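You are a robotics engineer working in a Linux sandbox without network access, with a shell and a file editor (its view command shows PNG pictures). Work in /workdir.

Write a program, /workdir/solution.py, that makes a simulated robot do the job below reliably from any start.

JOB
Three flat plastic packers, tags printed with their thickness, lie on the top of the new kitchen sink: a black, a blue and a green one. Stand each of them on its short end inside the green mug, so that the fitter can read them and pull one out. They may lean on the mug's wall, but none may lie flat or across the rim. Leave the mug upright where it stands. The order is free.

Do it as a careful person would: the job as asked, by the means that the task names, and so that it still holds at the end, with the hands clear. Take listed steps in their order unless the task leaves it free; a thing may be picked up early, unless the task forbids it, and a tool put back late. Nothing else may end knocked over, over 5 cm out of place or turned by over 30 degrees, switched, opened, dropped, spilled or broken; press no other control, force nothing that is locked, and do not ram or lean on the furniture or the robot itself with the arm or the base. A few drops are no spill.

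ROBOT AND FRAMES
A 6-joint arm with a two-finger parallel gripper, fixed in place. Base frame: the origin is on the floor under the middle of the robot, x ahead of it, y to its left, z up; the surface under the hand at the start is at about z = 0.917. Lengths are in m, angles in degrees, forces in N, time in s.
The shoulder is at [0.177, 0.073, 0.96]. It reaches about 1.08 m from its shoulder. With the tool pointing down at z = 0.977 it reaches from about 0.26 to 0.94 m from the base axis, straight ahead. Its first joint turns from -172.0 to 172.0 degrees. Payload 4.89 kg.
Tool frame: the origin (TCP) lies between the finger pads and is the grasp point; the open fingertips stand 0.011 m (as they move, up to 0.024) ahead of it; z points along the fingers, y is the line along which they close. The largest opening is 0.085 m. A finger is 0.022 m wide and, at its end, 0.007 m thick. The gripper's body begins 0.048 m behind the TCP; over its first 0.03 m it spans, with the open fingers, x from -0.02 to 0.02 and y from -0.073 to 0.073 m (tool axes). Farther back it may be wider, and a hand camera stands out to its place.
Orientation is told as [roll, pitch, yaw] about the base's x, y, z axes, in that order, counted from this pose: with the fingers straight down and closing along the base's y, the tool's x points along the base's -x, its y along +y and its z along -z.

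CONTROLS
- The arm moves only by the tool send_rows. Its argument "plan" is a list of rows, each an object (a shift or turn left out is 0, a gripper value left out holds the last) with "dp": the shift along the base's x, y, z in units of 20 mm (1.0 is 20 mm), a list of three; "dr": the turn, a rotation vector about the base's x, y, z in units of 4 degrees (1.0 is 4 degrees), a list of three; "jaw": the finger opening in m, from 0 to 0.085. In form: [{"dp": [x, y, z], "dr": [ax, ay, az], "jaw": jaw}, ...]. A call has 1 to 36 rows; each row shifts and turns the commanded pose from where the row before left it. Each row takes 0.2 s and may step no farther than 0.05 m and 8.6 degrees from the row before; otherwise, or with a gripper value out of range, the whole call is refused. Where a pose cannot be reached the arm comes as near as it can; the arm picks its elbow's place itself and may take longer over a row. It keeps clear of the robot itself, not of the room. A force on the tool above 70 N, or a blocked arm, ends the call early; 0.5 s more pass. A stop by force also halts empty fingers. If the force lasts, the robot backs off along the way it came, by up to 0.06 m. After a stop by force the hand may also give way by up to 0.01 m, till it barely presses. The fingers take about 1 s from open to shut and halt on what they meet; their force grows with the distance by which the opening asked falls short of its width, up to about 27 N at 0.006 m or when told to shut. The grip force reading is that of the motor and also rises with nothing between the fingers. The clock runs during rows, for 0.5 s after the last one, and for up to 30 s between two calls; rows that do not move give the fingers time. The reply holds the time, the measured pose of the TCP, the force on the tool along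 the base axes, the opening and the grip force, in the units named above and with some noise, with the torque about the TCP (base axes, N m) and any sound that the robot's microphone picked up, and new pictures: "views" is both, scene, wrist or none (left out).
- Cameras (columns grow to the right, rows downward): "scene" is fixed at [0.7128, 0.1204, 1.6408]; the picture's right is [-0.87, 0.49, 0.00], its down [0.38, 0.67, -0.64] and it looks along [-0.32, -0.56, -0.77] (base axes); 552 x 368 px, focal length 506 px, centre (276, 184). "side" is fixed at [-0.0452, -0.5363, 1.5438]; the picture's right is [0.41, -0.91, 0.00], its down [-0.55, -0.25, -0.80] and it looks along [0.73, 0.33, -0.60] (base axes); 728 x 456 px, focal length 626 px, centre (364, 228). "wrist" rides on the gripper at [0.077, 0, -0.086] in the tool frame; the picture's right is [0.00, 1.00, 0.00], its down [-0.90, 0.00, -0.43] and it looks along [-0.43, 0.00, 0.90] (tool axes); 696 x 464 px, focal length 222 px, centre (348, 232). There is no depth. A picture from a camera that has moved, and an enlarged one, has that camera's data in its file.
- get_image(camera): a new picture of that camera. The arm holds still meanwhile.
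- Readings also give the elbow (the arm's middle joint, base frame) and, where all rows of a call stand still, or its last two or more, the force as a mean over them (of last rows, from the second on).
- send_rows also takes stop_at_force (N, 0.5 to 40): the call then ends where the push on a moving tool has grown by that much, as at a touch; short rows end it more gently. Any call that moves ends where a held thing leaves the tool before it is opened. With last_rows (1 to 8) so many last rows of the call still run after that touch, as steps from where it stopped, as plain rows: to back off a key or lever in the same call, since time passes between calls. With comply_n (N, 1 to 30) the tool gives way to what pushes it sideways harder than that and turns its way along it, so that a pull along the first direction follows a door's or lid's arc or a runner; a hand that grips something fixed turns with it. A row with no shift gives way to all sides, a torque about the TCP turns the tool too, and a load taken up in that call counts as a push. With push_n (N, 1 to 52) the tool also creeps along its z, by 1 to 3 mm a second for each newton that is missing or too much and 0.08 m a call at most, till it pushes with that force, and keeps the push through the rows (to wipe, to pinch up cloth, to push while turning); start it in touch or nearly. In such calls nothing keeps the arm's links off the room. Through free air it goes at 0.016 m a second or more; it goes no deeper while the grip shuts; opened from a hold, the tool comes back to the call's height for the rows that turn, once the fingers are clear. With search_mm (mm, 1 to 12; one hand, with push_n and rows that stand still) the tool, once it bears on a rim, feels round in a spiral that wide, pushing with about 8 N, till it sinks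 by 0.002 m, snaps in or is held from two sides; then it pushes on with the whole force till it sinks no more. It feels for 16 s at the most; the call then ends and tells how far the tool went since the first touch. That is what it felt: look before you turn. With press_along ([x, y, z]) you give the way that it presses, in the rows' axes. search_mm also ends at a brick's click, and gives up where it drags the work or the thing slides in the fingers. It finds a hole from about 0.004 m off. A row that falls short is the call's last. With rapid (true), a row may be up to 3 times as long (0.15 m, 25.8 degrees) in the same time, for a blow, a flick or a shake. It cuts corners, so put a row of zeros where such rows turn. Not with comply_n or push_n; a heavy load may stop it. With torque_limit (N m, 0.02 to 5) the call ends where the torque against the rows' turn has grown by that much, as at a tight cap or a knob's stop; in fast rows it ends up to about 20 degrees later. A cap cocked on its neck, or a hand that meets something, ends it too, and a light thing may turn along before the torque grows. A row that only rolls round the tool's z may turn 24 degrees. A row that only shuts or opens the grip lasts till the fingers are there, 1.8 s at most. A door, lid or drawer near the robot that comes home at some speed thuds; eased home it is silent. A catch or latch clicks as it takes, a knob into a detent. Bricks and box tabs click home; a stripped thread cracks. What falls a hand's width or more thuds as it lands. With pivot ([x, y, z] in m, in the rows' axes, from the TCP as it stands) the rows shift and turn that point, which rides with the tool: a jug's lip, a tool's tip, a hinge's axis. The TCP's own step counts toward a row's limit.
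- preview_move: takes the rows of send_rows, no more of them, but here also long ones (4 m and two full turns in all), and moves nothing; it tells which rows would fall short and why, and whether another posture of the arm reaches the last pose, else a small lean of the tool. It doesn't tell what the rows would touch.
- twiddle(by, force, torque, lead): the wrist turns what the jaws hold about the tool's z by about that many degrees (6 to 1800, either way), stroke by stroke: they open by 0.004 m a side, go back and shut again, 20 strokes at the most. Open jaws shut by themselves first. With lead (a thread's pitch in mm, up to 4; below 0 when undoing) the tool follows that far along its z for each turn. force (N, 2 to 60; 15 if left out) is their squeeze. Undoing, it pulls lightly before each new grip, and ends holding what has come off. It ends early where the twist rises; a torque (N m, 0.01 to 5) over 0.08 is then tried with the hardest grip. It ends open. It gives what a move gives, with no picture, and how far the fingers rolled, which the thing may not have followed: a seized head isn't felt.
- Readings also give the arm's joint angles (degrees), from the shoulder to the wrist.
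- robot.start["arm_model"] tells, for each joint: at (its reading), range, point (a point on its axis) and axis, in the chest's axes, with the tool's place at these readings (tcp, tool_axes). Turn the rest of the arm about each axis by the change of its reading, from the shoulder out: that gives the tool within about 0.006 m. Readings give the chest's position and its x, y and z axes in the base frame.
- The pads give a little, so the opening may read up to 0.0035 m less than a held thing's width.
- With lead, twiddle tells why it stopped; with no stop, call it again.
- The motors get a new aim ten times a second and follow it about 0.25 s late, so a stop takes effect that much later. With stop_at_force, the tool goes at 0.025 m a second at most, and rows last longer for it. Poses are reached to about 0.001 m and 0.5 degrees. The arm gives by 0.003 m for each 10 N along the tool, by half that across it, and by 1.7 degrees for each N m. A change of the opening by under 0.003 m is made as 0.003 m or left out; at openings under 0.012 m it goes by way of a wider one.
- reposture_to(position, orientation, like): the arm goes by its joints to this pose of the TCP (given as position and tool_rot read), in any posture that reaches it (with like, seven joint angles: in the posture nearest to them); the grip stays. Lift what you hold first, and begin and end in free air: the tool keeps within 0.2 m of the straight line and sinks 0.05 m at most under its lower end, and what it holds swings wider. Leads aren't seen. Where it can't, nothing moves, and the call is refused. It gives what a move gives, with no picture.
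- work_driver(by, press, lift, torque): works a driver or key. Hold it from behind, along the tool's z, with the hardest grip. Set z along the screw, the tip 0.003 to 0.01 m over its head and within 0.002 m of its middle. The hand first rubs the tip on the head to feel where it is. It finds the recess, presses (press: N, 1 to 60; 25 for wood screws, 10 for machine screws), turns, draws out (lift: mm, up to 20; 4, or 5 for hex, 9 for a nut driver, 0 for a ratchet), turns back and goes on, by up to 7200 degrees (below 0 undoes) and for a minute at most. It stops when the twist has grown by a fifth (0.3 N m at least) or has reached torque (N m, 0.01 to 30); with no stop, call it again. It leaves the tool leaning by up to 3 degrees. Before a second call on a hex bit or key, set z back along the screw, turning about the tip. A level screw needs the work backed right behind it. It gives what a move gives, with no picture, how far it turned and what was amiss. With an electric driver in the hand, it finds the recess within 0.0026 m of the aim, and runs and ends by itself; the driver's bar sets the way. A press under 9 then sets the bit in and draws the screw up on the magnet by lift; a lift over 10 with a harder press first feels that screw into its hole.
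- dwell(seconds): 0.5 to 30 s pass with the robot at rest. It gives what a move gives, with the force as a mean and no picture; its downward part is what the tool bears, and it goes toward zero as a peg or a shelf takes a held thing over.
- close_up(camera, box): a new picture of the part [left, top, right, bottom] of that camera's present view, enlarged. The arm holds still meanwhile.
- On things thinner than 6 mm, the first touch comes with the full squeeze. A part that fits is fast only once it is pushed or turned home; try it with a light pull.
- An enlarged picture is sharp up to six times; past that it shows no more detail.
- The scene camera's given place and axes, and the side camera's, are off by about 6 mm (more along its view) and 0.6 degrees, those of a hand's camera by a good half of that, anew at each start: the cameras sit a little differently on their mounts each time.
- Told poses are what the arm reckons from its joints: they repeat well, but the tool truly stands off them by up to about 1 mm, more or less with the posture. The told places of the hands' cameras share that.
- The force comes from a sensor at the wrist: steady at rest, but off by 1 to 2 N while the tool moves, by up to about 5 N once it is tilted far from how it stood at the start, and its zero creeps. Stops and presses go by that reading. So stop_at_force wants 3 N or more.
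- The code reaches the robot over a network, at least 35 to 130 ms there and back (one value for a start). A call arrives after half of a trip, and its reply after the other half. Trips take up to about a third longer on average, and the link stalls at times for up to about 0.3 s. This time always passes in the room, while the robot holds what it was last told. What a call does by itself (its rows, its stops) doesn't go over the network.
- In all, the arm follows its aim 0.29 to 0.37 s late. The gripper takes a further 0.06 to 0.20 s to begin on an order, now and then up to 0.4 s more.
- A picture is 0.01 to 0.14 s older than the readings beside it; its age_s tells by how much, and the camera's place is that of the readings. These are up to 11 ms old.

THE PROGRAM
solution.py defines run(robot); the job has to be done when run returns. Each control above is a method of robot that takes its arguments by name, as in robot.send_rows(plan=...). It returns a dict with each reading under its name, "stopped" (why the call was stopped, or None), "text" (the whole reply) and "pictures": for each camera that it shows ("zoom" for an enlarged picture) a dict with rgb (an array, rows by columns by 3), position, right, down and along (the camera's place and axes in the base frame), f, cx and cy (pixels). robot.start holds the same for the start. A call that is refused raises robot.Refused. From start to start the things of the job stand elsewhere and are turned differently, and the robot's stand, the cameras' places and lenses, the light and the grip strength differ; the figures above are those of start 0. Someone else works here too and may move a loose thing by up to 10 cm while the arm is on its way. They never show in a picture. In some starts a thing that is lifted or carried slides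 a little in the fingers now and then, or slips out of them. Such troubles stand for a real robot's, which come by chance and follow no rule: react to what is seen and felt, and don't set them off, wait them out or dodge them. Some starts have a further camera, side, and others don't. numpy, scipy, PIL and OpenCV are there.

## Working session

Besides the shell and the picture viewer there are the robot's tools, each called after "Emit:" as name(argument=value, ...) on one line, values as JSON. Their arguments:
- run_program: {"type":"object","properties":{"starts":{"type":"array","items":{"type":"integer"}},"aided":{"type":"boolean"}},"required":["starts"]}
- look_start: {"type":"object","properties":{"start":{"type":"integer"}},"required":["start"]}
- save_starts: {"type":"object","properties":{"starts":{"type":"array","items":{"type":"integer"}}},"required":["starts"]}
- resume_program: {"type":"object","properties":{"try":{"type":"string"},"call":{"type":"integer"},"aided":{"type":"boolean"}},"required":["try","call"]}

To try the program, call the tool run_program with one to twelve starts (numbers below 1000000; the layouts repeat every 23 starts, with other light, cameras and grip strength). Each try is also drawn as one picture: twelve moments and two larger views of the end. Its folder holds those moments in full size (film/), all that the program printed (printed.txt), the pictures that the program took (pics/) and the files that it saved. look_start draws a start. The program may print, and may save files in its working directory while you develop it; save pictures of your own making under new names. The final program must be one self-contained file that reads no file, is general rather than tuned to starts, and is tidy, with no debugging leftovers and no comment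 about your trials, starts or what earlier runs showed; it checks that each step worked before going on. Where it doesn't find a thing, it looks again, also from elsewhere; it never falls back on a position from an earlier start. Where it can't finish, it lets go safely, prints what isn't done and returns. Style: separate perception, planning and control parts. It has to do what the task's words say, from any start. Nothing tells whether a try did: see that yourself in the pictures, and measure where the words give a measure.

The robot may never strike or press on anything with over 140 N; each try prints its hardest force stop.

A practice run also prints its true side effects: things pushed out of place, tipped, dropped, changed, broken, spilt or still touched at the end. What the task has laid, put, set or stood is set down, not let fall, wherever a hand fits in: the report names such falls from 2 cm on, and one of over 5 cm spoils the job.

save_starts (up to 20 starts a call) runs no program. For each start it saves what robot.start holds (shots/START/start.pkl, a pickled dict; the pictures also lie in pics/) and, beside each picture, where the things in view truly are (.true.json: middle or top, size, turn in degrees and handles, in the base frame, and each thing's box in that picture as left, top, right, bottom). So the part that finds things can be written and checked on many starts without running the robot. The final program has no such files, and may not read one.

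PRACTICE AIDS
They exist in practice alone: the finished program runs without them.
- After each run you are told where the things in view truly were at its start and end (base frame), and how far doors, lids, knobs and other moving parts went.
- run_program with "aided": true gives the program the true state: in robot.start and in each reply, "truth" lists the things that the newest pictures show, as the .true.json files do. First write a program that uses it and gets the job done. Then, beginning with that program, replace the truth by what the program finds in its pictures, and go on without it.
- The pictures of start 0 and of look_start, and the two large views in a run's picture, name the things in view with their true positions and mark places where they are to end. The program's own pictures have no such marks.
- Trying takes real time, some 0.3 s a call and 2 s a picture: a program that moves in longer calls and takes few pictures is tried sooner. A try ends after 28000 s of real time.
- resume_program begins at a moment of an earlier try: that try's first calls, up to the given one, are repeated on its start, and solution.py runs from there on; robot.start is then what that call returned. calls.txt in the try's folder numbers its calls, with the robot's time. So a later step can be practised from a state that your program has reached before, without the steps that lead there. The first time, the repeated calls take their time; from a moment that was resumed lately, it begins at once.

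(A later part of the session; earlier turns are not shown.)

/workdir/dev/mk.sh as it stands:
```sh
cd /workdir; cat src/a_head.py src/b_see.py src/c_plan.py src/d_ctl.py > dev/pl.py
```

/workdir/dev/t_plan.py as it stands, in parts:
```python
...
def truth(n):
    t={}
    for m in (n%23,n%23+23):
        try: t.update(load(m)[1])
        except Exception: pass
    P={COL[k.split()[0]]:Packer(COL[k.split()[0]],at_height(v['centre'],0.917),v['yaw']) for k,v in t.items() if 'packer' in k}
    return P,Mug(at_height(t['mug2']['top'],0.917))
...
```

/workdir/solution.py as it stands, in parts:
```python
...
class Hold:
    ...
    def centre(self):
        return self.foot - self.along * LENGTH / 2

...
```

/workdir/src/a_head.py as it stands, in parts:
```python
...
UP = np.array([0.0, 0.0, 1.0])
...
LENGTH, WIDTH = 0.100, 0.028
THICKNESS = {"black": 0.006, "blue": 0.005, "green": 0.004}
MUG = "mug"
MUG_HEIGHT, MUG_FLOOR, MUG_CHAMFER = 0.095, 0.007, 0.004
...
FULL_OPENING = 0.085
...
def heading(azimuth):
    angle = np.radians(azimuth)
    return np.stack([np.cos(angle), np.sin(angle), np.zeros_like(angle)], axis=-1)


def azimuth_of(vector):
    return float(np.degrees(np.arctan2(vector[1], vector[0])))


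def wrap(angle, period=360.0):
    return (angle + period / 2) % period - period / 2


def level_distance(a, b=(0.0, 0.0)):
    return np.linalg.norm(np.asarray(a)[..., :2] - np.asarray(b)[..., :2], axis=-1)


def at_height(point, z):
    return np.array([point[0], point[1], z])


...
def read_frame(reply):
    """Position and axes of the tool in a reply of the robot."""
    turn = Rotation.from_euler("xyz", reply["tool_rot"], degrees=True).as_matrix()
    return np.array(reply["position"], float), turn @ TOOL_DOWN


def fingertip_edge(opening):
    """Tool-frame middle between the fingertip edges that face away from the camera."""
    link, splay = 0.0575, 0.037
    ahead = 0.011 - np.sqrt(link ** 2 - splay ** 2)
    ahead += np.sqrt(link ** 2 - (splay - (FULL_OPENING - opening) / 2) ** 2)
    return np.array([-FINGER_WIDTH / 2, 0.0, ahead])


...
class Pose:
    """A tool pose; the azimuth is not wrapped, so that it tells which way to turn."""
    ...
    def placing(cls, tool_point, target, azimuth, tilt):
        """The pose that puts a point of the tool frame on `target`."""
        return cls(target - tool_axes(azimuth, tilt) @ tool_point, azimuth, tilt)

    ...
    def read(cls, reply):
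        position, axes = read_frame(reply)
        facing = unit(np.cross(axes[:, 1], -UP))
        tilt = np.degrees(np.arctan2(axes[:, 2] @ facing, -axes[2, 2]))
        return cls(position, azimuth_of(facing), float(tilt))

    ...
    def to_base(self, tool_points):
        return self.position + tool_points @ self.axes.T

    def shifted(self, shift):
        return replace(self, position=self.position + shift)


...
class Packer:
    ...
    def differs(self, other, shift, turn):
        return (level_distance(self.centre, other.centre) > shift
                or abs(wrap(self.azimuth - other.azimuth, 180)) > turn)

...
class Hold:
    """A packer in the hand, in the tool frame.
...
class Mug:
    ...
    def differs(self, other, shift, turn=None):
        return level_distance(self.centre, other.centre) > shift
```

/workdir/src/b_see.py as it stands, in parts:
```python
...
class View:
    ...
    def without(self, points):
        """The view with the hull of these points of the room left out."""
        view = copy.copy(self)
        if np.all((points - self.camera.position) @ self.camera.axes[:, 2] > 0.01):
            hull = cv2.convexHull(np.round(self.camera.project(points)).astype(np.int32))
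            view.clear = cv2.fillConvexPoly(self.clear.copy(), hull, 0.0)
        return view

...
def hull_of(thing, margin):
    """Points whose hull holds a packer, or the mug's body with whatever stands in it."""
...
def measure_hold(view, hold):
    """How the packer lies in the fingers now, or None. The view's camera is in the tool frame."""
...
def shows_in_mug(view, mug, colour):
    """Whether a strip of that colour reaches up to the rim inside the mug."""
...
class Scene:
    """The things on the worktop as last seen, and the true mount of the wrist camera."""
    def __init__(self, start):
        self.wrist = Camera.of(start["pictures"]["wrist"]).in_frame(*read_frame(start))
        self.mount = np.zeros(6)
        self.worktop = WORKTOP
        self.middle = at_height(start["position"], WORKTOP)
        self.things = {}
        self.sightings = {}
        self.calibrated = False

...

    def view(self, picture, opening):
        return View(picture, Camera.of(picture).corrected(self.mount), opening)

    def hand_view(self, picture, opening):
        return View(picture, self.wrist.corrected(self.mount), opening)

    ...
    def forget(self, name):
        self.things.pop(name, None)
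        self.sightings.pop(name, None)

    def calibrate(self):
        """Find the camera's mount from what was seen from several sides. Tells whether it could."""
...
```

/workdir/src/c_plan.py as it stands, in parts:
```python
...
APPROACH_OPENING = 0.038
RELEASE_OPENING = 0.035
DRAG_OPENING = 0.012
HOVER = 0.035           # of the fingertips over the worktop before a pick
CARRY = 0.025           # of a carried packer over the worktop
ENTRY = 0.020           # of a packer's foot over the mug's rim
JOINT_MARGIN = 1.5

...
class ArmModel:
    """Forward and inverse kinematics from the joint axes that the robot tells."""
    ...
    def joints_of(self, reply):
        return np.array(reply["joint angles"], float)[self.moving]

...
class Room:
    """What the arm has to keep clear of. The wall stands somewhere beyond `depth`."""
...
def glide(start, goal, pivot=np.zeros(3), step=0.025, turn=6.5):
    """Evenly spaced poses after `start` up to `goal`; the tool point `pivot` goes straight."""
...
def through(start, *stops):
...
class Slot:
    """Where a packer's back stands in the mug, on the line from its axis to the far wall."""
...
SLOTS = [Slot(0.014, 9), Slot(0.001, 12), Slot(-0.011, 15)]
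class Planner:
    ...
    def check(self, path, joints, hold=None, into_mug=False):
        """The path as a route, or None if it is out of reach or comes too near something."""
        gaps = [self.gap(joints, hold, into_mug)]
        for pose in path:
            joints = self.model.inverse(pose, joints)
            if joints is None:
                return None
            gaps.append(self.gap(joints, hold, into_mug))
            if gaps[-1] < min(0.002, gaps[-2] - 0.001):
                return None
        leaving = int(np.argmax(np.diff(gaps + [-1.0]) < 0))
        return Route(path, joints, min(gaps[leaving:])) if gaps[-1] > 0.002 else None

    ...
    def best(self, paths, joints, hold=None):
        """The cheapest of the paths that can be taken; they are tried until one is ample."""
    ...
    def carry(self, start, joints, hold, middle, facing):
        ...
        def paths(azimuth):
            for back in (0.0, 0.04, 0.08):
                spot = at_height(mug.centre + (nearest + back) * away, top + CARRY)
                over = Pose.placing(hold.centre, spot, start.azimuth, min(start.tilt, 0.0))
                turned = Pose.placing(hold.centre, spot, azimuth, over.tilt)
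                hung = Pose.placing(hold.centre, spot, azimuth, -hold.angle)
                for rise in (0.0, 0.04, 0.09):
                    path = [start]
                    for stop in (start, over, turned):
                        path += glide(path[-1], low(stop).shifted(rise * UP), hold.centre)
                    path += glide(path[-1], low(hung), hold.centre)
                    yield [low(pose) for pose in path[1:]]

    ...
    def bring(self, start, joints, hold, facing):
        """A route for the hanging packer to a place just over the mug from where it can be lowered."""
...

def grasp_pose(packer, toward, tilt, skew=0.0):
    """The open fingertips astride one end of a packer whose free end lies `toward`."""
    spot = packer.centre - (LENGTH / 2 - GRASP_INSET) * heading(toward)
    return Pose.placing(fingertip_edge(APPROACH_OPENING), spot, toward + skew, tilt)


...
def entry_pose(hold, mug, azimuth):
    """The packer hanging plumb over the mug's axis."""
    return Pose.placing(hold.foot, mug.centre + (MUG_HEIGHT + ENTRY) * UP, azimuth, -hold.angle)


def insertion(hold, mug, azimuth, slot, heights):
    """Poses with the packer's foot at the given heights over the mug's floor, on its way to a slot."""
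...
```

```bash
cd /workdir; python3 - <<'E'
p=open('src/c_plan.py').read()
p=p.replace('''                over = Pose.placing(hold.centre, spot, start.azimuth, min(start.tilt, 0.0))
''','''                begun = start.azimuth + np.clip(azimuth - start.azimuth, -35, 35)
                over = Pose.placing(hold.centre, spot, begun, min(start.tilt, 0.0))
''')
p=p.replace("min(0.002, gaps[-2] - 0.001)","min(LEAST_GAP, gaps[-2] - 0.001)").replace("if gaps[-1] > 0.002 else","if gaps[-1] > LEAST_GAP else")
p=p.replace("JOINT_MARGIN = 1.5","LEAST_GAP = 0.003\nJOINT_MARGIN = 1.5")
open('src/c_plan.py','w').write(p)
E
cat > src/d_ctl.py <<'E'


# =============================================================================
# Control
# =============================================================================

ROW_SHIFT, ROW_TURN, MAX_ROWS = 0.020, 4.0, 36
TOUCH_FORCE, DRAG_FORCE = 4.0, 6.0
GRIP = WIDTH - 0.008        # the opening to ask for a firm pinch


class Hand:
    """Moves the tool and keeps the latest readings."""

    def __init__(self, robot):
        self.robot, self.reply = robot, robot.start
        self.model = ArmModel(robot.start)

    @property
    def pose(self):
        return Pose.read(self.reply)

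    @property
    def joints(self):
        return self.model.joints_of(self.reply)

    @property
    def opening(self):
        return self.reply["gripper_width"]

    @property
    def holding(self):
        return abs(self.opening - WIDTH) < 0.004 and self.reply["grasp_force"] > 8

    def follow(self, path, opening=None, **options):
        """Go through the poses. Tells whether the last one was reached without a stop."""
        for first in range(0, len(path), MAX_ROWS - 1):
            leg = path[first:first + MAX_ROWS - 1]
            self.reply = self.robot.send_rows(plan=self.rows(leg, opening), **options)
            if self.reply["stopped"] or not self.is_at(leg[-1]):
                return False
        return True

    def rows(self, path, opening):
        position, axes = read_frame(self.reply)
        rows = []
        for pose in path + path[-1:]:
            shift = pose.position - position
            turn = Rotation.from_matrix(pose.axes @ axes.T).as_rotvec(degrees=True)
            parts = int(np.ceil(max(np.linalg.norm(shift) / 0.048, np.linalg.norm(turn) / 8.4, 1)))
            rows += [{"dp": (shift / parts / ROW_SHIFT).tolist(), "dr": (turn / parts / ROW_TURN).tolist()}
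                     for _ in range(parts)]
            position, axes = pose.position, pose.axes
        if opening is not None:
            rows[0]["jaw"] = opening
        return rows[:MAX_ROWS]

    def is_at(self, pose):
        position, axes = read_frame(self.reply)
        turn = Rotation.from_matrix(pose.axes @ axes.T).magnitude()
        return np.linalg.norm(pose.position - position) < 0.004 and turn < np.radians(2.5)

    def move(self, goal, step=0.015, **options):
        """A short straight move, by `step` in each row."""
        start = self.pose
        goal = replace(goal, azimuth=start.azimuth + wrap(goal.azimuth - start.azimuth))
        return self.follow(glide(start, goal, step=step, turn=400 * step), **options)

    def feel(self, goal, step):
        """A slow straight move that ends at a touch. Tells whether there was one."""
        self.move(goal, step, stop_at_force=TOUCH_FORCE)
        return bool(self.reply["stopped"])

    def set_jaws(self, opening):
        self.reply = self.robot.send_rows(plan=[{"jaw": opening}])

    def rest(self):
        self.reply = self.robot.dwell(seconds=0.5)

    def picture(self, camera):
        return self.robot.get_image(camera=camera)["pictures"][camera]
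E
cat > src/e_job.py <<'E'


# =============================================================================
# The job
# =============================================================================

ORDER = ("green", "blue", "black")
MAX_SETBACKS = 12
OVERVIEW = dict(tilt=-20, height=0.19, ahead=-0.10)
SIDE_VIEW = dict(tilt=10, height=0.13, ahead=0.03)


class Setback(Exception):
    """A step did not work; the message tells how."""


class Job:
    def __init__(self, robot):
        self.robot = robot
        self.hand = Hand(robot)
        self.scene = Scene(robot.start)
        self.placed = []
        self.hold = None
        self.facing = None      # the side of the mug from which it is filled
        self.blocked = []       # packers with the free-end azimuths at which a pick failed

    @property
    def wanted(self):
        """The names of the things that should be on the worktop."""
        busy = self.placed + ([self.hold.colour] if self.hold else [])
        return [MUG] + [colour for colour in ORDER if colour not in busy]

    @property
    def missing(self):
        return [name for name in self.wanted if name not in self.scene.things]

    @property
    def planner(self):
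        scene = self.scene
        spots = [thing.centre for thing in scene.things.values()] + [scene.middle]
        return Planner(self.hand.model, Room(scene.worktop, level_distance(spots).max() + 0.06, scene.mug))

    @property
    def state(self):
        return self.hand.pose, self.hand.joints

    def take(self, route, opening=None):
        if route is None:
            raise Setback("there is no clear way for the arm")
        if not self.hand.follow(route.path, opening):
            raise Setback(self.hand.reply["stopped"] or "the arm fell short")

    # --- Looking ------------------------------------------------------------

    def look(self, names=None):
        """Update the things from a new wrist picture. Gives the names of those that it shows."""
        return self.scene.observe(self.scene.view(self.hand.picture("wrist"), self.hand.opening),
                                  names or self.wanted)

    def look_from(self, target, sides, stance, names=None):
        route = self.planner.look(*self.state, target, sides, **stance)
        if route is None:
            return []
        self.take(route, FULL_OPENING)
        return self.look(names)

    def overview(self, names=None):
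        """Look along the worktop, with the mug showing between the fingers."""
        scene, side = self.scene, 0.0
        if scene.mug is not None:
            side = np.clip(wrap(azimuth_of(scene.mug.centre - scene.middle) - azimuth_of(scene.middle)),
                           -45, 45)
        return self.look_from(scene.middle, [side, 0], OVERVIEW, names)

    def glance(self, pictures):
        for picture in pictures:
            self.scene.things.update(self.scene.glance(picture, self.missing))

    def survey(self):
        """Find the things, and the wrist camera's mount from three views of them."""
        scene, pictures = self.scene, self.robot.start["pictures"]
        self.glance(pictures[camera] for camera in ("scene", "side") if camera in pictures)
        scene.centre_on_packers()
        self.overview()
        for _ in range(2):
            self.find_missing()
            scene.centre_on_packers()
            for side in sorted((-1, 1), key=lambda side: abs(wrap(
                    azimuth_of(scene.middle) + 180 + 75 * side - self.hand.pose.azimuth))):
                self.look_from(scene.middle, [75 * side, 55 * side], SIDE_VIEW)
            if scene.calibrate():
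                return
        raise Setback("the things were not seen well enough")

    def find_missing(self):
        """Look from several places until nothing is missing."""
        scene = self.scene
        for side in (0, 60, -60, 120, -120):
            if not self.missing:
                return
            if side == 0:
                self.overview()
            else:
                self.look_from(scene.middle, [side], dict(SIDE_VIEW, height=0.18))
            if self.missing:
                for name, thing in scene.glance(self.hand.picture("scene"), self.missing).items():
                    self.look_from(thing.centre, [side, 0, 60, -60], SIDE_VIEW)

    # --- Picking ------------------------------------------------------------

    def plan_grasp(self, packer):
        ends = [toward for toward in (packer.azimuth, packer.azimuth + 180)
                if not any(not packer.differs(tried, 0.008, 8) and abs(wrap(toward - end)) < 90
                           for tried, end in self.blocked)]
        grasp = self.planner.grasp(*self.state, packer, self.scene.packers(but=packer.colour),
                                   self.scene.middle, ends)
        return grasp if grasp is not None and grasp.room > 0.001 else None

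    def choose(self, first):
        """The packer to take next and how; without a grasp it has to be slid aside first."""
        packers = sorted(self.scene.packers(), key=lambda p: (p.colour != first, ORDER.index(p.colour)))
        for packer in packers:
            grasp = self.plan_grasp(packer)
            if grasp is not None:
                return packer, grasp
        return packers[0], None

    def still_there(self, packer, shift, turn):
        """Look at the packer again; gives its new place, or None if that is not the planned one."""
        if packer.colour not in self.look():
            self.scene.forget(packer.colour)
            return None
        now = self.scene.things[packer.colour]
        return None if now.differs(packer, shift, turn) else now

    def pick(self, packer, grasp):
        """Pinch the packer and lift it."""
        hand, scene = self.hand, self.scene
        self.take(grasp.route, APPROACH_OPENING)
        now = self.still_there(packer, 0.004, 3.0)
        if now is None:
            raise Setback("it is not where it was")
        pose = grasp.pose.shifted(now.centre - packer.centre)
        hand.move(pose.shifted((HOVER - 0.010) * UP))

        touched = hand.feel(pose.shifted(0.005 * UP), 0.003)
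        if not touched:
            if self.still_there(now, 0.003, 3.0) is None:
                raise Setback("it is not where it was")
            touched = hand.feel(pose.shifted(-0.003 * UP), 0.001)
        hand.rest()
        height = hand.pose.to_base(fingertip_edge(APPROACH_OPENING))[2] - scene.worktop
        if touched and height > 0.002:
            self.blocked.append((now, pose.azimuth))
            raise Setback("a fingertip came down on something")

        pose = pose.shifted(((height if touched else 0.0) + 0.0014) * UP)
        hand.move(pose)
        if not self.pinch():
            self.blocked.append((now, pose.azimuth))
            raise Setback("the fingers did not get a square hold")
        self.hold = expected_hold(now, hand.pose)
        scene.forget(packer.colour)
        hand.move(hand.pose.shifted(CARRY * UP), 0.008)
        self.check_hold()

    def pinch(self):
        """Shut the fingers; a packer that lay askew is let go again so that it settles square."""
        for _ in range(3):
            self.hand.set_jaws(GRIP)
            self.hand.rest()
            if self.hand.holding and abs(self.hand.opening - WIDTH) < 0.0005:
                return True
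            self.hand.set_jaws(APPROACH_OPENING)
        return False

    def slide_aside(self, packer):
        """Press on a packer that can't be pinched where it lies, and slide it into the open."""
        hand, scene = self.hand, self.scene
        drag = self.planner.drag(*self.state, packer, scene.packers(but=packer.colour), scene.middle)
        if drag is None:
            raise Setback("the hand can't get at it")
        self.take(drag.route, APPROACH_OPENING)
        if self.still_there(packer, 0.008, 10.0) is None:
            raise Setback("it is not where it was")
        hand.set_jaws(DRAG_OPENING)
        if hand.feel(drag.poses[0].shifted(-0.004 * UP), 0.002):
            rise = hand.pose.position[2] - drag.poses[0].position[2]
            hand.follow([pose.shifted(rise * UP) for pose in drag.poses[:1] * 4 + drag.poses],
                        push_n=DRAG_FORCE)
        hand.move(hand.pose.shifted(HOVER * UP), 0.008)
        scene.forget(packer.colour)

    # --- Placing ------------------------------------------------------------

    def check_hold(self, with_mug=False):
        """Make sure that the packer is still held, and measure how. Tells whether the mug was seen."""
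        hand, scene = self.hand, self.scene
        if not hand.holding:
            raise Setback("it slipped out of the fingers")
        picture = hand.picture("wrist")
        self.hold = measure_hold(scene.hand_view(picture, hand.opening), self.hold) or self.hold
        if not with_mug:
            return False
        view = scene.view(picture, hand.opening).without(hand.pose.to_base(hull_of(self.hold, 0.003)))
        mug = scene.mug
        seen = bool(scene.observe(view, [MUG]))
        scene.things.setdefault(MUG, mug)
        return seen

    def carry(self):
        """Bring the packer over the mug, hanging plumb, with both of them freshly measured."""
        hand, scene = self.hand, self.scene
        facing = azimuth_of(scene.mug.centre) + 180 if self.facing is None else self.facing
        self.take(self.planner.carry(*self.state, self.hold, scene.middle, facing))
        self.check_hold(with_mug=True)
        for _ in range(4):
            self.take(self.planner.bring(*self.state, self.hold, facing))
            if not self.check_hold(with_mug=True):
                raise Setback("the mug is not where it was")
            goal = entry_pose(self.hold, scene.mug, hand.pose.azimuth)
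            if np.linalg.norm(goal.position - hand.pose.position) < 0.012:
                return
        raise Setback("it does not stay over the mug")

    def lower(self, slot):
        """Lower the packer into a slot until it touches. Gives the height of its foot over the floor."""
        hand, mug, azimuth = self.hand, self.scene.mug, self.hand.pose.azimuth
        top = MUG_HEIGHT - MUG_FLOOR + ENTRY
        hand.move(insertion(self.hold, mug, azimuth, slot, [top])[0])
        for heights in (np.arange(top, 0.007, -0.004), np.arange(0.007, -0.008, -0.001)):
            if not hand.follow(insertion(self.hold, mug, azimuth, slot, heights), stop_at_force=TOUCH_FORCE):
                break
        return hand.pose.to_base(self.hold.foot)[2] - mug.centre[2] - MUG_FLOOR

    def stand(self):
        """Set the packer on the mug's floor, let it go and see that it stays."""
        hand, scene = self.hand, self.scene
        usual = SLOTS[len(self.placed)]
        for slot in (usual, Slot(usual.foot - 0.008, usual.lean), Slot(-0.018, 4), Slot(0.018, 2)):
            height = self.lower(slot)
            if height < 0.012 or not hand.holding:
                break
            back = np.arange(height, MUG_HEIGHT - MUG_FLOOR + ENTRY + 0.008, 0.008)
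            hand.follow(insertion(self.hold, scene.mug, hand.pose.azimuth, slot, back))
            self.check_hold(with_mug=True)
        else:
            raise Setback("it does not go down into the mug")

        hold, azimuth = self.hold, hand.pose.azimuth
        hand.set_jaws(RELEASE_OPENING)
        self.hold, self.facing = None, azimuth
        hand.rest()
        hand.move(hand.pose.shifted(-0.035 * hand.pose.axes[:, 2] + 0.01 * UP), 0.008)
        hand.move(entry_pose(hold, scene.mug, azimuth).shifted(0.02 * heading(azimuth) - 0.01 * UP),
                  opening=FULL_OPENING)
        if not self.seen_in_mug(hold.colour):
            raise Setback("it does not show in the mug")

    def seen_in_mug(self, colour):
        view = self.scene.view(self.hand.picture("wrist"), self.hand.opening)
        if self.scene.observe(view, [MUG]) and shows_in_mug(view, self.scene.mug, colour):
            self.placed.append(colour)
        return colour in self.placed

    def put_down(self):
        """Lay the held packer back on the worktop."""
        hand, hold = self.hand, self.hold
        route = self.planner.put_down(*self.state, hold, self.scene.middle)
        if route is not None:
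            hand.follow(route.path)
        hand.feel(hand.pose.shifted(-0.15 * UP), 0.003)
        hand.set_jaws(APPROACH_OPENING)
        self.hold = None
        hand.move(hand.pose.shifted(HOVER * UP), 0.008)

    # --- The whole ----------------------------------------------------------

    def recover(self):
        """Get the hand empty and off the worktop after a setback."""
        hand = self.hand
        hand.rest()
        if self.hold is not None and hand.holding:
            self.put_down()
        self.hold = None
        short = self.scene.worktop + HOVER - hand.pose.to_base(fingertip_edge(hand.opening))[2]
        if short > 0.003:
            hand.move(hand.pose.shifted(short * UP), 0.008)

    def account_for_missing(self):
        """Find what is missing on the worktop; a packer that is not there may have fallen into the mug."""
        self.find_missing()
        if self.scene.mug is None:
            raise Setback("the mug can't be found")
        if self.missing and not self.scene.packers():
            self.look_from(self.scene.mug.centre, [0, 30, -30], dict(tilt=-50, height=0.19, ahead=-0.07))
            for colour in self.missing:
                self.seen_in_mug(colour)

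    def step(self, first):
        """Work on one packer."""
        packer, grasp = self.choose(first)
        self.current = packer.colour
        if grasp is None:
            self.slide_aside(packer)
        else:
            self.pick(packer, grasp)
            self.carry()
            self.stand()

    def do(self):
        self.current = None
        self.survey()
        for _ in range(len(ORDER) + MAX_SETBACKS):
            try:
                self.account_for_missing()
                if self.scene.packers():
                    self.step(self.current)
                    continue
                self.overview([MUG, *ORDER])
                self.placed = [colour for colour in self.placed if colour not in self.scene.things]
                if not self.scene.packers():
                    return
            except Setback as setback:
                print(f"Setback with the {self.current} packer: {setback}")
                self.recover()


def run(robot):
    job = Job(robot)
    try:
        job.do()
    except (Setback, robot.Refused) as trouble:
        print(f"Stopped: {trouble}")
        job.recover()
    left = [colour for colour in ORDER if colour not in job.placed]
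    print(f"Not standing in the mug: {', '.join(left)}" if left else "All three packers stand in the mug.")
E
python3 - <<'E'
p=open('/workdir/src/c_plan.py').read()
p=p.replace('''

def grasp_pose(packer''','''
    def put_down(self, start, joints, hold, middle):
        """A route that brings the packer back over `middle`, as nearly flat as the hand allows."""
        spot = at_height(middle, self.room.worktop + CARRY + LENGTH / 2)
        back = Pose.placing(hold.centre, spot, start.azimuth, start.tilt)
        level = replace(back, position=at_height(back.position, max(back.position[2], start.position[2])))
        paths = []
        for side in (0, 45, -45, 90, -90):
            flat = Pose.placing(hold.centre, spot, start.azimuth + side, min(90 - hold.angle, 45.0))
            path = through(start, level, back)
            paths.append(path + glide(path[-1], flat, hold.centre))
        return self.best(paths, joints, hold)


def expected_hold(packer, pose):
    """The hold that a pinch at this pose gives, once the packer has squared up to the pads."""
    return Hold(packer.colour, (packer.centre - pose.position) @ pose.axes * [1, 0, 1], 90 - pose.tilt)


def grasp_pose(packer''',1)
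open('/workdir/src/c_plan.py','w').write(p)
s=open('/workdir/src/b_see.py').read()
s=s.replace('''    def view(self, picture, opening):''','''    def centre_on_packers(self):
        if self.packers():
            self.middle = np.mean([packer.centre for packer in self.packers()], 0)

    def view(self, picture, opening):''')
open('/workdir/src/b_see.py','w').write(s)
E
cat > dev/spy.py <<'E'


import pickle, time as _time
_COL={'six':'black','five':'blue','four':'green'}
class Spy:
    def __init__(s,robot): s.r=robot; s.start=robot.start; s.log=[]; s.last=robot.start; s.truth={}; s.lines=[]; s.Refused=robot.Refused; s.note(robot.start); s.n=0
    def note(s,r):
        for t in r.get('truth') or []: s.truth[t['name']]=t
    def where(s):
        import sys
        f=sys._getframe(2); names=[]
        while f:
            if isinstance(f.f_locals.get('self'),Job): names.append(f.f_code.co_name)
            f=f.f_back
        return '/'.join(n for n in names[::-1] if n not in('do','step','take','w'))
    def __getattr__(s,name):
        f=getattr(s.r,name)
        def g(**kw):
            tag=s.where(); r=f(**kw); s.note(r); s.n+=1
            if 'time_s' in r:
                s.last=r
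                s.lines.append(' '.join(map(str,(s.n,tag,name[:5],len(kw.get('plan',[])),r['time_s'],r['position'],r['tool_rot'],'F',r['contact_force'],'w',r['gripper_width'],r['grasp_force'],r['stopped'] or '', [l for l in r['text'].split('\n') if 'sound' in l or 'heard' in l or 'short' in l] or ''))))
            if r.get('pictures'):
                s.log.append((tag,s.last,r)); s.lines.append('%d %s picture %d'%(s.n,tag,len(s.log)-1))
            return r
        return g
_run=run
def _tr(spy,name):
    for k,v in spy.truth.items():
        if (name==MUG and k=='mug2') or _COL.get(k.split()[0])==name: return v
def run(robot):
    spy=Spy(robot); so=Scene.observe; ch=Job.check_hold; _print=print
    def observe(self,view,names):
        sh=so(self,view,names); o=[]
        for n in names:
            t=self.things.get(n); v=_tr(spy,n)
            if t is None: o.append(n+':LOST'); continue
            o.append('%s%s%s'%(n,'' if n in sh else '(old)',t.centre[:2].round(4))+('' if n==MUG else '%.1f'%t.azimuth)+('' if v is None else ' e%.1f'%(1e3*level_distance(t.centre,v.get('centre',v.get('top'))))))
        spy.lines.append('      SEE '+'; '.join(o)); spy.mount=self.mount; return sh
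    def w(self,*a,**k):
        old=self.hold; r=ch(self,*a,**k); h=self.hold; v=_tr(spy,h.colour); p=self.hand.pose
        c=p.to_base(h.centre+h.axes[:,2]*THICKNESS[h.colour]/2)
        spy.lines.append('      HOLD %s %s %.1f'%('KEPT' if h is old else '',(h.centre*1e3).round(1),h.angle)+('' if v is None else ' err %s tilt %s vs %.1f'%(((c-v['centre'])*1e3).round(1),v.get('tilt'),abs(90-h.angle-p.tilt))))
        return r
    Scene.observe=observe; Job.check_hold=w
    def pr(*a): spy.lines.append('>>> '+' '.join(map(str,a))); _print(spy.last['time_s'],*a)
    globals()['print']=pr
    try: _run(spy)
    finally:
        open('log.txt','w').write('\n'.join(spy.lines)+'\nmount %s\n'%getattr(spy,'mount',None))
        pickle.dump(spy.log,open('log.pkl','wb')); pickle.dump(getattr(spy,'mount',None),open('mount.pkl','wb'))
        globals()['print']=_print; Scene.observe=so; Job.check_hold=ch
E
cat > dev/dev.sh <<'E'
cd /workdir; cat src/a_head.py src/b_see.py src/c_plan.py src/d_ctl.py src/e_job.py dev/spy.py > solution.py; sh dev/mk.sh
E
sh dev/dev.sh; python3 -c "import solution"; python3 dev/t_plan.py | grep -c NO;  python3 dev/t_plan.py | grep NO
```

```text
2
1 3.2s L8 L25 L35 s0=24 dm=0.16 green:2.8 n19 gap54 sk4 t35 C42/30 B11/8/0 | blue:2.6 n51 gap54 sk0 t35 C41/30 B11/8/0 | NOGRASP drag=True
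10 2.7s L10 L31 L37 s0=-21 dm=0.19 green:1.6 n15 gap54 sk0 t35 C17/32 B12/8/0 | blue:1.7 n38 gap21 sk0 t35 C24/34 B12/8/0 | NOGRASP drag=True
```

Emit:
run_program(starts=[0,6], aided=true)

```text
start 0: the program ran to its end; ended at 189 s after 92 calls; force stops 0; side effects: none; picture: runs/006_start0/film.png
truly, at the start (base frame, m): six millimetre packer middle [0.569, -0.427, 0.92], turned -168.0 degrees; mug2 top [0.691, -0.462, 0.924], turned 27.0 degrees; five millimetre packer middle [0.463, -0.362, 0.919], turned -40.0 degrees; four millimetre packer middle [0.565, -0.265, 0.919], turned 140.0 degrees; mug middle [0.707, -0.453, 0.964], turned 27.0 degrees
truly, at the end (base frame, m): six millimetre packer middle [0.694, -0.464, 0.972], turned -32.0 degrees; mug2 top [0.692, -0.462, 0.924], turned 30.0 degrees; five millimetre packer middle [0.703, -0.469, 0.973], turned -32.0 degrees; four millimetre packer middle [0.71, -0.474, 0.973], turned 148.0 degrees; mug middle [0.708, -0.453, 0.964], turned 30.0 degrees
122.5 Setback with the black packer: it is not where it was
188.9 All three packers stand in the mug.

start 6: the program ran to its end; ended at 187 s after 87 calls; force stops 0; side effects: none; picture: runs/006_start6/film.png
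truly, at the start (base frame, m): six millimetre packer middle [0.559, -0.445, 0.92], turned -167.0 degrees; mug2 top [0.656, -0.559, 0.924], turned 9.0 degrees; five millimetre packer middle [0.544, -0.315, 0.919], turned 12.0 degrees; four millimetre packer middle [0.408, -0.337, 0.919], turned -14.0 degrees
truly, at the end (base frame, m): six millimetre packer middle [0.659, -0.561, 0.972], turned -40.0 degrees; mug2 top [0.656, -0.559, 0.924], turned 9.0 degrees; five millimetre packer middle [0.666, -0.568, 0.973], turned -40.0 degrees; four millimetre packer middle [0.673, -0.573, 0.973], turned -40.0 degrees; mug middle [0.673, -0.556, 0.964], turned 9.0 degrees
75.9 Setback with the blue packer: it is not where it was
186.8 All three packers stand in the mug.
```

```bash
cd /workdir; cut -c1-230 runs/006_start0/log.txt; grep -v "send_\|dwell" runs/006_start6/log.txt | cut -c1-250
```

```text
1 survey/overview/look_from send_ 8 5.8 [0.4523, -0.3005, 1.1072] [0.2, -20.0, -34.4] F [-0.3, -0.6, 0.1] w 0.0851 0.0  
2 survey/overview/look_from/look picture 0
      SEE mug[ 0.6879 -0.4663] e5.3; green[ 0.5627 -0.2687]140.1 e4.4; blue[ 0.4595 -0.3654]140.0 e4.8; black[ 0.5658 -0.4316]11.4 e5.6
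3 survey/look_from send_ 27 12.0 [0.5199, -0.3836, 1.047] [-0.3, 9.9, -108.9] F [-0.6, 0.2, 0.4] w 0.0851 0.0  
4 survey/look_from/look picture 1
      SEE mug[ 0.6865 -0.4583] e5.8; green[ 0.5614 -0.2619]139.9 e4.8; blue[ 0.4582 -0.3588]139.9 e5.7; black[ 0.5644 -0.4244]12.0 e5.2
5 survey/look_from send_ 34 19.6 [0.5509, -0.3354, 1.0467] [0.1, 9.9, 41.0] F [0.0, 0.2, 0.2] w 0.0851 0.0  
6 survey/look_from/look picture 2
      SEE mug[ 0.6943 -0.4669] e5.9; green[ 0.5708 -0.2694]139.9 e7.3; blue[ 0.4664 -0.366 ]139.8 e5.3; black[ 0.5723 -0.4315]11.7 e5.6
7 pick send_ 17 24.6 [0.5995, -0.2933, 0.9774] [0.1, 35.1, -39.4] F [0.8, -0.4, 0.3] w 0.0384 0.0  
8 pick/still_there/look picture 3
      SEE mug(old)[ 0.6898 -0.4601] e2.3; green[ 0.5658 -0.2643]140.2 e1.0; blue[ 0.4639 -0.3609]139.9 e1.5; black(old)[ 0.5691 -0.426 ]11.9 e1.0
9 pick send_ 2 26.5 [0.5998, -0.2928, 0.9668] [0.1, 35.1, -40.3] F [1.0, -0.3, 0.9] w 0.0384 0.0  
10 pick send_ 8 28.7 [0.6, -0.2929, 0.9474] [0.1, 35.1, -39.8] F [1.0, -0.2, 1.0] w 0.0384 0.0  
11 pick/still_there/look picture 4
      SEE mug(old)[ 0.6898 -0.4601] e2.3; green[ 0.5658 -0.2642]140.0 e1.1; blue[ 0.4641 -0.3606]139.9 e1.8; black[ 0.568  -0.4251]11.8 e2.1
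12 pick send_ 10 31.3 [0.5997, -0.2931, 0.942] [0.0, 35.1, -39.8] F [0.6, -0.7, 1.1] w 0.0384 0.0 stopped in row 9: the force on the tool changed by as much as was asked; the commanded pose now lies on the row's line, as far along
13 pick dwell 0 32.4 [0.5997, -0.2931, 0.9421] [0.0, 35.1, -39.8] F [0.5, -0.8, 0.8] w 0.0384 0.1  
14 pick send_ 2 33.4 [0.5995, -0.2928, 0.9438] [-0.4, 34.5, -40.6] F [0.7, -0.7, 0.1] w 0.0384 0.0  
15 pick/pinch send_ 1 35.2 [0.5995, -0.2928, 0.9439] [-0.4, 34.5, -40.6] F [0.8, -0.3, 0.3] w 0.0279 26.4  
16 pick/pinch dwell 0 36.3 [0.5995, -0.2928, 0.9439] [-0.4, 34.5, -40.6] F [1.1, -0.6, 0.2] w 0.0279 26.9  
17 pick send_ 5 38.0 [0.5998, -0.2926, 0.9686] [0.2, 34.6, -40.2] F [1.0, -0.6, -0.2] w 0.0279 26.4  
18 pick/check_hold picture 5
      HOLD  [20.9 -0.  49.1] 53.4 err [ 0.4  0.6 -1.9] tilt 1 vs 2.0
19 carry send_ 18 42.4 [0.507, -0.3395, 1.0375] [0.0, -53.1, -33.8] F [0.1, -1.0, -1.1] w 0.0279 26.8  
20 carry/check_hold picture 6
      SEE mug(old)[ 0.6898 -0.4601] e2.3
      HOLD  [20.9 -0.  49.2] 53.4 err [ 2.6 -0.3 -0.8] tilt 88 vs 89.7
21 carry send_ 13 45.9 [0.6673, -0.4454, 1.1279] [0.1, -53.5, -33.9] F [-0.1, -0.5, -1.2] w 0.0279 26.5  
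22 carry/check_hold picture 7
      SEE mug[ 0.6928 -0.462 ] e1.8
      HOLD  [20.9 -0.1 49.2] 53.4 err [ 2.2 -0.5 -0.2] tilt 88 vs 90.1
23 stand/lower send_ 4 47.4 [0.6934, -0.462, 1.128] [0.1, -53.5, -33.9] F [-0.4, -0.9, -1.4] w 0.0279 26.0  
24 stand/lower send_ 27 53.4 [0.696, -0.4635, 1.0311] [-0.3, -44.5, -33.6] F [-0.1, -0.9, -0.6] w 0.0279 25.9  
25 stand/lower send_ 16 56.6 [0.6956, -0.4633, 1.0224] [-0.3, -44.7, -33.6] F [0.0, -0.6, -0.2] w 0.0279 26.1 stopped in row 13: the force on the tool changed by as much as was asked; the commanded pose now lies on the row's line,
26 stand send_ 1 58.2 [0.6956, -0.4634, 1.0224] [0.4, -44.2, -34.1] F [0.0, -0.9, -0.9] w 0.0348 0.1  
27 stand dwell 0 59.3 [0.6956, -0.4634, 1.0225] [0.4, -44.2, -34.1] F [-0.3, -0.7, -0.8] w 0.0348 0.1  
28 stand send_ 7 61.3 [0.6751, -0.4493, 1.0572] [-0.3, -44.2, -33.6] F [0.2, -0.4, -1.6] w 0.0348 0.0  
29 stand send_ 6 63.2 [0.6537, -0.4358, 1.1182] [0.5, -53.4, -34.3] F [-0.1, -1.2, -1.8] w 0.0851 0.0  
30 stand/seen_in_mug picture 8
      SEE mug[ 0.6935 -0.4621] e1.5
31 pick send_ 31 70.3 [0.498, -0.3886, 0.9759] [0.1, 35.1, -39.8] F [0.9, -0.5, 0.6] w 0.038 0.0  
32 pick/still_there/look picture 9
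      SEE mug(old)[ 0.6935 -0.4621] e1.5; blue[ 0.4647 -0.3625]139.5 e1.7; black(old)[ 0.568  -0.4251]11.8 e2.1
33 pick send_ 2 72.1 [0.4982, -0.3911, 0.9669] [0.1, 35.0, -39.8] F [0.9, -0.7, 0.4] w 0.038 0.0  
34 pick send_ 8 74.3 [0.4982, -0.391, 0.9471] [0.1, 35.0, -39.8] F [0.9, -0.6, 1.0] w 0.038 0.1  
35 pick/still_there/look picture 10
      SEE mug(old)[ 0.6935 -0.4621] e1.5; blue[ 0.4631 -0.3609]140.0 e1.1; black(old)[ 0.568  -0.4251]11.8 e2.1
36 pick send_ 10 77.2 [0.4984, -0.3912, 0.9422] [0.1, 35.1, -40.3] F [0.5, -0.8, 1.7] w 0.038 0.0 stopped in row 7: the force on the tool changed by as much as was asked; the commanded pose now lies on the row's line, as far along
37 pick dwell 0 78.2 [0.4984, -0.3912, 0.9422] [0.1, 35.0, -40.3] F [0.7, -0.6, 1.2] w 0.038 0.1  
38 pick send_ 2 79.3 [0.4984, -0.3912, 0.9432] [0.1, 35.0, -40.3] F [0.8, -0.8, 0.8] w 0.038 0.1  
39 pick/pinch send_ 1 81.1 [0.4985, -0.3911, 0.9432] [0.1, 35.0, -39.8] F [0.8, -0.7, 0.2] w 0.0279 26.6  
40 pick/pinch dwell 0 82.2 [0.4985, -0.3911, 0.9432] [0.1, 35.0, -39.8] F [0.6, -0.9, 0.5] w 0.0279 26.0  
41 pick send_ 5 83.8 [0.4985, -0.3907, 0.968] [0.1, 35.0, -39.8] F [0.9, -0.5, 0.1] w 0.0279 26.1  
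42 pick/check_hold picture 11
      HOLD  [22.3  0.3 49.8] 53.1 err [-0.3  0.6 -1.5] tilt 0 vs 1.9
43 carry send_ 18 88.2 [0.5071, -0.3414, 1.0407] [0.2, -53.1, -34.1] F [-0.2, -0.9, -1.2] w 0.0279 26.2  
44 carry/check_hold picture 12
      SEE mug(old)[ 0.6935 -0.4621] e1.5
      HOLD  [22.2  0.3 49.9] 53.0 err [ 2.2 -0.6  0. ] tilt 88 vs 90.1
45 carry send_ 13 91.6 [0.6717, -0.4481, 1.1285] [0.3, -53.1, -34.2] F [-0.5, -0.6, -1.4] w 0.0279 26.0  
46 carry/check_hold picture 13
      SEE mug[ 0.694  -0.4626] e2.1
      HOLD  [22.3  0.3 49.8] 53.4 err [ 1.7 -1.2 -0.2] tilt 88 vs 89.7
47 stand/lower send_ 3 93.0 [0.6878, -0.4583, 1.1299] [-0.5, -53.6, -33.5] F [-0.6, -0.7, -1.4] w 0.0279 26.0  
48 stand/lower send_ 27 99.0 [0.6913, -0.461, 1.0332] [0.2, -41.1, -34.1] F [0.0, -0.6, -0.6] w 0.0279 26.2  
49 stand/lower send_ 16 101.8 [0.6903, -0.4602, 1.0241] [0.2, -41.6, -34.1] F [-0.3, -0.8, 0.0] w 0.0279 26.3 stopped in row 12: the force on the tool changed by as much as was asked; the commanded pose now lies on the row's line,
50 stand send_ 1 102.9 [0.6903, -0.4602, 1.0241] [0.2, -41.6, -34.1] F [-0.6, -1.0, -0.5] w 0.0348 0.1  
51 stand dwell 0 104.1 [0.6903, -0.4602, 1.0241] [0.2, -41.6, -34.1] F [-0.4, -0.5, -0.4] w 0.0348 0.0  
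52 stand send_ 7 106.1 [0.6708, -0.4476, 1.0601] [0.2, -41.6, -34.1] F [0.0, -0.7, -0.9] w 0.0348 0.0  
53 stand send_ 6 108.0 [0.6558, -0.4364, 1.1195] [-0.5, -53.1, -33.7] F [0.0, -1.0, -1.4] w 0.0851 0.1  
54 stand/seen_in_mug picture 14
      SEE mug[ 0.6934 -0.4623] e1.4
55 pick send_ 36 116.6 [0.4233, -0.3472, 0.9925] [0.2, 31.5, -162.7] F [-0.4, -0.5, -0.4] w 0.0376 0.1  
56 pick send_ 9 119.1 [0.525, -0.434, 0.9769] [0.0, 34.9, -168.3] F [-0.7, -0.5, -0.2] w 0.0376 0.0  
57 pick/still_there/look picture 15
      SEE mug[ 0.6915 -0.4614] e0.8; black[ 0.5698 -0.4266]12.0 e0.9
58 pick send_ 2 120.2 [0.5265, -0.4357, 0.9667] [0.0, 34.9, -168.2] F [-0.5, -0.2, -0.2] w 0.0376 0.0  
59 pick send_ 8 122.5 [0.5267, -0.436, 0.947] [0.0, 34.9, -168.3] F [-0.4, -0.5, -0.3] w 0.0376 0.1  
60 pick/still_there/look picture 16
      SEE mug[ 0.6906 -0.4614] e1.5; black(old)[ 0.5698 -0.4266]12.0 e0.9
>>> Setback with the black packer: it is not where it was
61 recover dwell 0 124.2 [0.5267, -0.436, 0.9471] [0.0, 34.9, -168.2] F [-0.6, -0.6, -0.1] w 0.0376 0.1  
62 recover send_ 5 125.9 [0.5264, -0.4358, 0.9772] [0.0, 34.9, -168.2] F [-0.9, -0.3, -0.7] w 0.0376 0.0  
63 account_for_missing/find_missing/overview/look_from send_ 36 133.8 [0.3924, -0.2643, 1.1065] [-0.1, -19.9, -33.2] F [-0.8, -0.3, -0.2] w 0.0851 0.0  
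64 account_for_missing/find_missing/overview/look_from send_ 4 135.2 [0.4461, -0.3002, 1.1068] [-0.1, -19.9, -33.2] F [-0.7, -0.2, 0.0] w 0.0851 0.1  
65 account_for_missing/find_missing/overview/look_from/look picture 17
      SEE mug[ 0.69   -0.4603] e2.7; black[ 0.569  -0.4263]11.7 e0.7
66 pick send_ 36 144.2 [0.4711, -0.3919, 0.987] [-0.4, 34.9, -168.5] F [-0.7, -0.6, -0.5] w 0.0384 0.1  
67 pick send_ 5 145.9 [0.5254, -0.4353, 0.9773] [0.5, 35.0, -168.0] F [-0.5, -0.7, -0.1] w 0.0384 0.1  
68 pick/still_there/look picture 18
      SEE mug[ 0.6912 -0.4616] e0.9; black[ 0.5699 -0.4271]12.6 e0.9
69 pick send_ 2 147.0 [0.5263, -0.4358, 0.9664] [-0.4, 35.0, -168.5] F [-0.9, -0.8, -0.2] w 0.0384 0.0  
70 pick send_ 8 149.3 [0.5271, -0.4365, 0.9477] [-0.4, 35.0, -168.5] F [-0.8, -0.8, -0.3] w 0.0384 0.0  
71 pick/still_there/look picture 19
      SEE mug[ 0.691  -0.4614] e1.2; black[ 0.57   -0.4279]14.0 e1.4
72 pick send_ 10 151.8 [0.527, -0.4363, 0.9422] [0.4, 35.0, -168.1] F [-0.5, -0.8, 0.1] w 0.0384 0.0 stopped in row 9: the force on the tool changed by as much as was asked; the commanded pose now lies on the row's line, as far al
73 pick dwell 0 152.8 [0.527, -0.4362, 0.9422] [0.5, 35.0, -168.0] F [-0.7, -0.6, -0.1] w 0.0384 0.2  
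74 pick send_ 2 153.9 [0.527, -0.4362, 0.9432] [0.5, 35.0, -168.0] F [-0.5, -0.6, -0.2] w 0.0384 0.1  
75 pick/pinch send_ 1 155.8 [0.527, -0.4363, 0.9432] [-0.4, 35.0, -168.5] F [-0.7, -0.8, -0.5] w 0.0279 26.4  
76 pick/pinch dwell 0 156.8 [0.527, -0.4363, 0.9432] [-0.4, 35.0, -168.5] F [-0.6, -0.8, -0.7] w 0.0279 26.7  
77 pick send_ 5 158.4 [0.5271, -0.4361, 0.9685] [0.5, 35.0, -168.0] F [-0.5, -0.6, -0.7] w 0.0279 25.8  
78 pick/check_hold picture 20
      HOLD  [19.2  0.2 47.9] 52.6 err [ 0.6 -0.5 -1.7] tilt 1 vs 2.4
79 carry send_ 35 166.2 [0.5075, -0.3408, 1.0365] [0.3, -52.5, -34.3] F [-0.5, -1.0, -1.4] w 0.0279 25.4  
80 carry/check_hold picture 21
      SEE mug(old)[ 0.691  -0.4614] e1.2
      HOLD  [19.1  0.3 47.9] 52.8 err [ 2.1 -0.7 -0.8] tilt 88 vs 89.7
81 carry send_ 13 169.7 [0.6686, -0.446, 1.1254] [-0.3, -52.9, -33.8] F [-0.4, -1.1, -1.1] w 0.0279 26.2  
82 carry/check_hold picture 22
      SEE mug[ 0.6939 -0.4628] e2.0
      HOLD  [19.   0.3 48. ] 53.1 err [ 2.5 -0.1  0.3] tilt 88 vs 89.8
83 stand/lower send_ 3 171.0 [0.6818, -0.4559, 1.1265] [-0.2, -53.2, -33.9] F [-0.6, -0.9, -1.3] w 0.0279 26.5  
84 stand/lower send_ 27 177.0 [0.6852, -0.457, 1.0293] [0.0, -38.2, -34.0] F [0.1, -0.6, -0.5] w 0.0279 26.3  
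85 stand/lower send_ 16 180.2 [0.683, -0.4557, 1.0205] [0.0, -38.2, -34.0] F [-0.1, -0.6, -0.5] w 0.0279 26.0 stopped in row 13: the force on the tool changed by as much as was asked; the commanded pose now lies on the row's line,
86 stand send_ 1 181.3 [0.683, -0.4557, 1.0205] [0.0, -38.2, -34.0] F [-0.6, -0.8, -0.6] w 0.0348 0.1  
87 stand dwell 0 182.3 [0.683, -0.4557, 1.0205] [0.0, -38.2, -34.0] F [-0.5, -0.6, -0.4] w 0.0348 0.0  
88 stand send_ 7 184.4 [0.6648, -0.4439, 1.0588] [0.0, -38.2, -34.0] F [-0.3, -0.7, -1.4] w 0.0348 0.0  
89 stand send_ 5 186.0 [0.6548, -0.437, 1.1155] [0.1, -52.9, -34.1] F [-0.2, -1.1, -1.5] w 0.0847 0.2  
90 stand/seen_in_mug picture 23
      SEE mug[ 0.6936 -0.4622] e1.6
91 overview/look_from send_ 11 188.9 [0.4459, -0.301, 1.1063] [0.1, -19.9, -33.2] F [0.0, -0.5, -0.3] w 0.0847 0.1  
92 overview/look_from/look picture 24
      SEE mug[ 0.6899 -0.4601] e2.9; green:LOST; blue:LOST; black:LOST
>>> All three packers stand in the mug.
mount [ 0.00538062  0.00173304  0.00277267  0.00587411  0.00106681 -0.00142349]
2 survey/overview/look_from/look picture 0
      SEE mug[ 0.6557 -0.5588] e0.4; green[ 0.4041 -0.3359]165.9 e4.1; blue[ 0.5423 -0.3122]12.8 e3.3; black[ 0.5578 -0.4453]13.0 e1.2
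4 survey/look_from/look picture 1
      SEE mug[ 0.66   -0.5604] e4.2; green[ 0.4059 -0.3345]165.8 e3.3; blue[ 0.5457 -0.3106]12.6 e4.7; black[ 0.5615 -0.4454]12.8 e2.5
6 survey/look_from/look picture 2
      SEE mug[ 0.6592 -0.5667] e8.3; green[ 0.4046 -0.3403]165.8 e4.7; blue[ 0.5446 -0.3166]12.6 e1.7; black[ 0.5605 -0.4515]12.9 e6.7
8 pick/still_there/look picture 3
      SEE mug(old)[ 0.6556 -0.5591] e0.4; green[ 0.4095 -0.338 ]165.7 e1.8; blue(old)[ 0.5449 -0.3153]12.5 e1.0; black(old)[ 0.5598 -0.4465]12.6 e1.7
11 pick/still_there/look picture 4
      SEE mug(old)[ 0.6556 -0.5591] e0.4; green[ 0.4096 -0.338 ]165.6 e1.9; blue(old)[ 0.5449 -0.3153]12.5 e1.0; black(old)[ 0.5598 -0.4465]12.6 e1.7
18 pick/check_hold picture 5
      HOLD  [22.1 -0.1 46.9] 54.7 err [ 0.9 -0.9  0.2] tilt 1 vs 0.1
20 carry/check_hold picture 6
      SEE mug(old)[ 0.6556 -0.5591] e0.4
      HOLD  [22.1 -0.2 47. ] 54.6 err [-0.8 -0.4  1.1] tilt 90 vs 90.4
22 carry/check_hold picture 7
      SEE mug[ 0.6559 -0.5594] e0.5
      HOLD  [22.  -0.1 47.1] 54.6 err [ 0.3 -0.3  1.1] tilt 90 vs 90.0
30 stand/seen_in_mug picture 8
      SEE mug[ 0.656  -0.5594] e0.4
33 pick/still_there/look picture 9
      SEE mug(old)[ 0.656  -0.5594] e0.4; blue(old)[ 0.5449 -0.3153]12.5 e75.2; black[ 0.5595 -0.4468]12.5 e1.9
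>>> Setback with the blue packer: it is not where it was
36 account_for_missing/find_missing/overview/look_from/look picture 10
      SEE mug[ 0.6554 -0.5581] e1.1; blue[ 0.4792 -0.2556]11.8 e1.3; black[ 0.5599 -0.4464]12.7 e1.6
38 pick/still_there/look picture 11
      SEE mug(old)[ 0.6554 -0.5581] e1.1; blue[ 0.4795 -0.2556]11.6 e1.6; black[ 0.5602 -0.4467]12.8 e2.1
41 pick/still_there/look picture 12
      SEE mug(old)[ 0.6554 -0.5581] e1.1; blue[ 0.4794 -0.2555]11.7 e1.5; black[ 0.5605 -0.4473]12.9 e2.8
48 pick/check_hold picture 13
      HOLD  [21.3 -0.3 46.4] 54.8 err [ 1.6 -0.7 -0.4] tilt 0 vs 0.0
50 carry/check_hold picture 14
      SEE mug(old)[ 0.6554 -0.5581] e1.1
      HOLD  [21.4 -0.4 46.8] 54.4 err [-0.6 -0.3  1.3] tilt 90 vs 90.7
52 carry/check_hold picture 15
      SEE mug[ 0.6557 -0.5594] e0.5
      HOLD  [21.5 -0.3 46.8] 54.7 err [-0.1 -0.6  0.6] tilt 89 vs 89.5
60 stand/seen_in_mug picture 16
      SEE mug[ 0.6559 -0.5593] e0.3
63 pick/still_there/look picture 17
      SEE mug[ 0.6558 -0.56  ] e1.1; black[ 0.5591 -0.4463]12.7 e1.3
66 pick/still_there/look picture 18
      SEE mug[ 0.6553 -0.5592] e0.8; black[ 0.5594 -0.4461]12.6 e1.1
73 pick/check_hold picture 19
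      HOLD  [21.1 -0.8 46.5] 54.7 err [-0.3  0.3 -0.1] tilt 0 vs 0.3
75 carry/check_hold picture 20
      SEE mug(old)[ 0.6553 -0.5592] e0.8
      HOLD  [21.  -0.8 46.5] 54.8 err [ 0.1 -0.5  0.6] tilt 90 vs 89.9
77 carry/check_hold picture 21
      SEE mug[ 0.6559 -0.5592] e0.2
      HOLD  [21.  -0.8 46.5] 54.9 err [-0.3 -0.2  0.9] tilt 90 vs 89.8
85 stand/seen_in_mug picture 22
      SEE mug[ 0.656  -0.5594] e0.4
87 overview/look_from/look picture 23
      SEE mug[ 0.6554 -0.5579] e1.3; green:LOST; blue:LOST; black:LOST
>>> All three packers stand in the mug.
mount [ 0.00145718  0.00097057  0.0070037  -0.00370365 -0.00114898  0.00333191]
```

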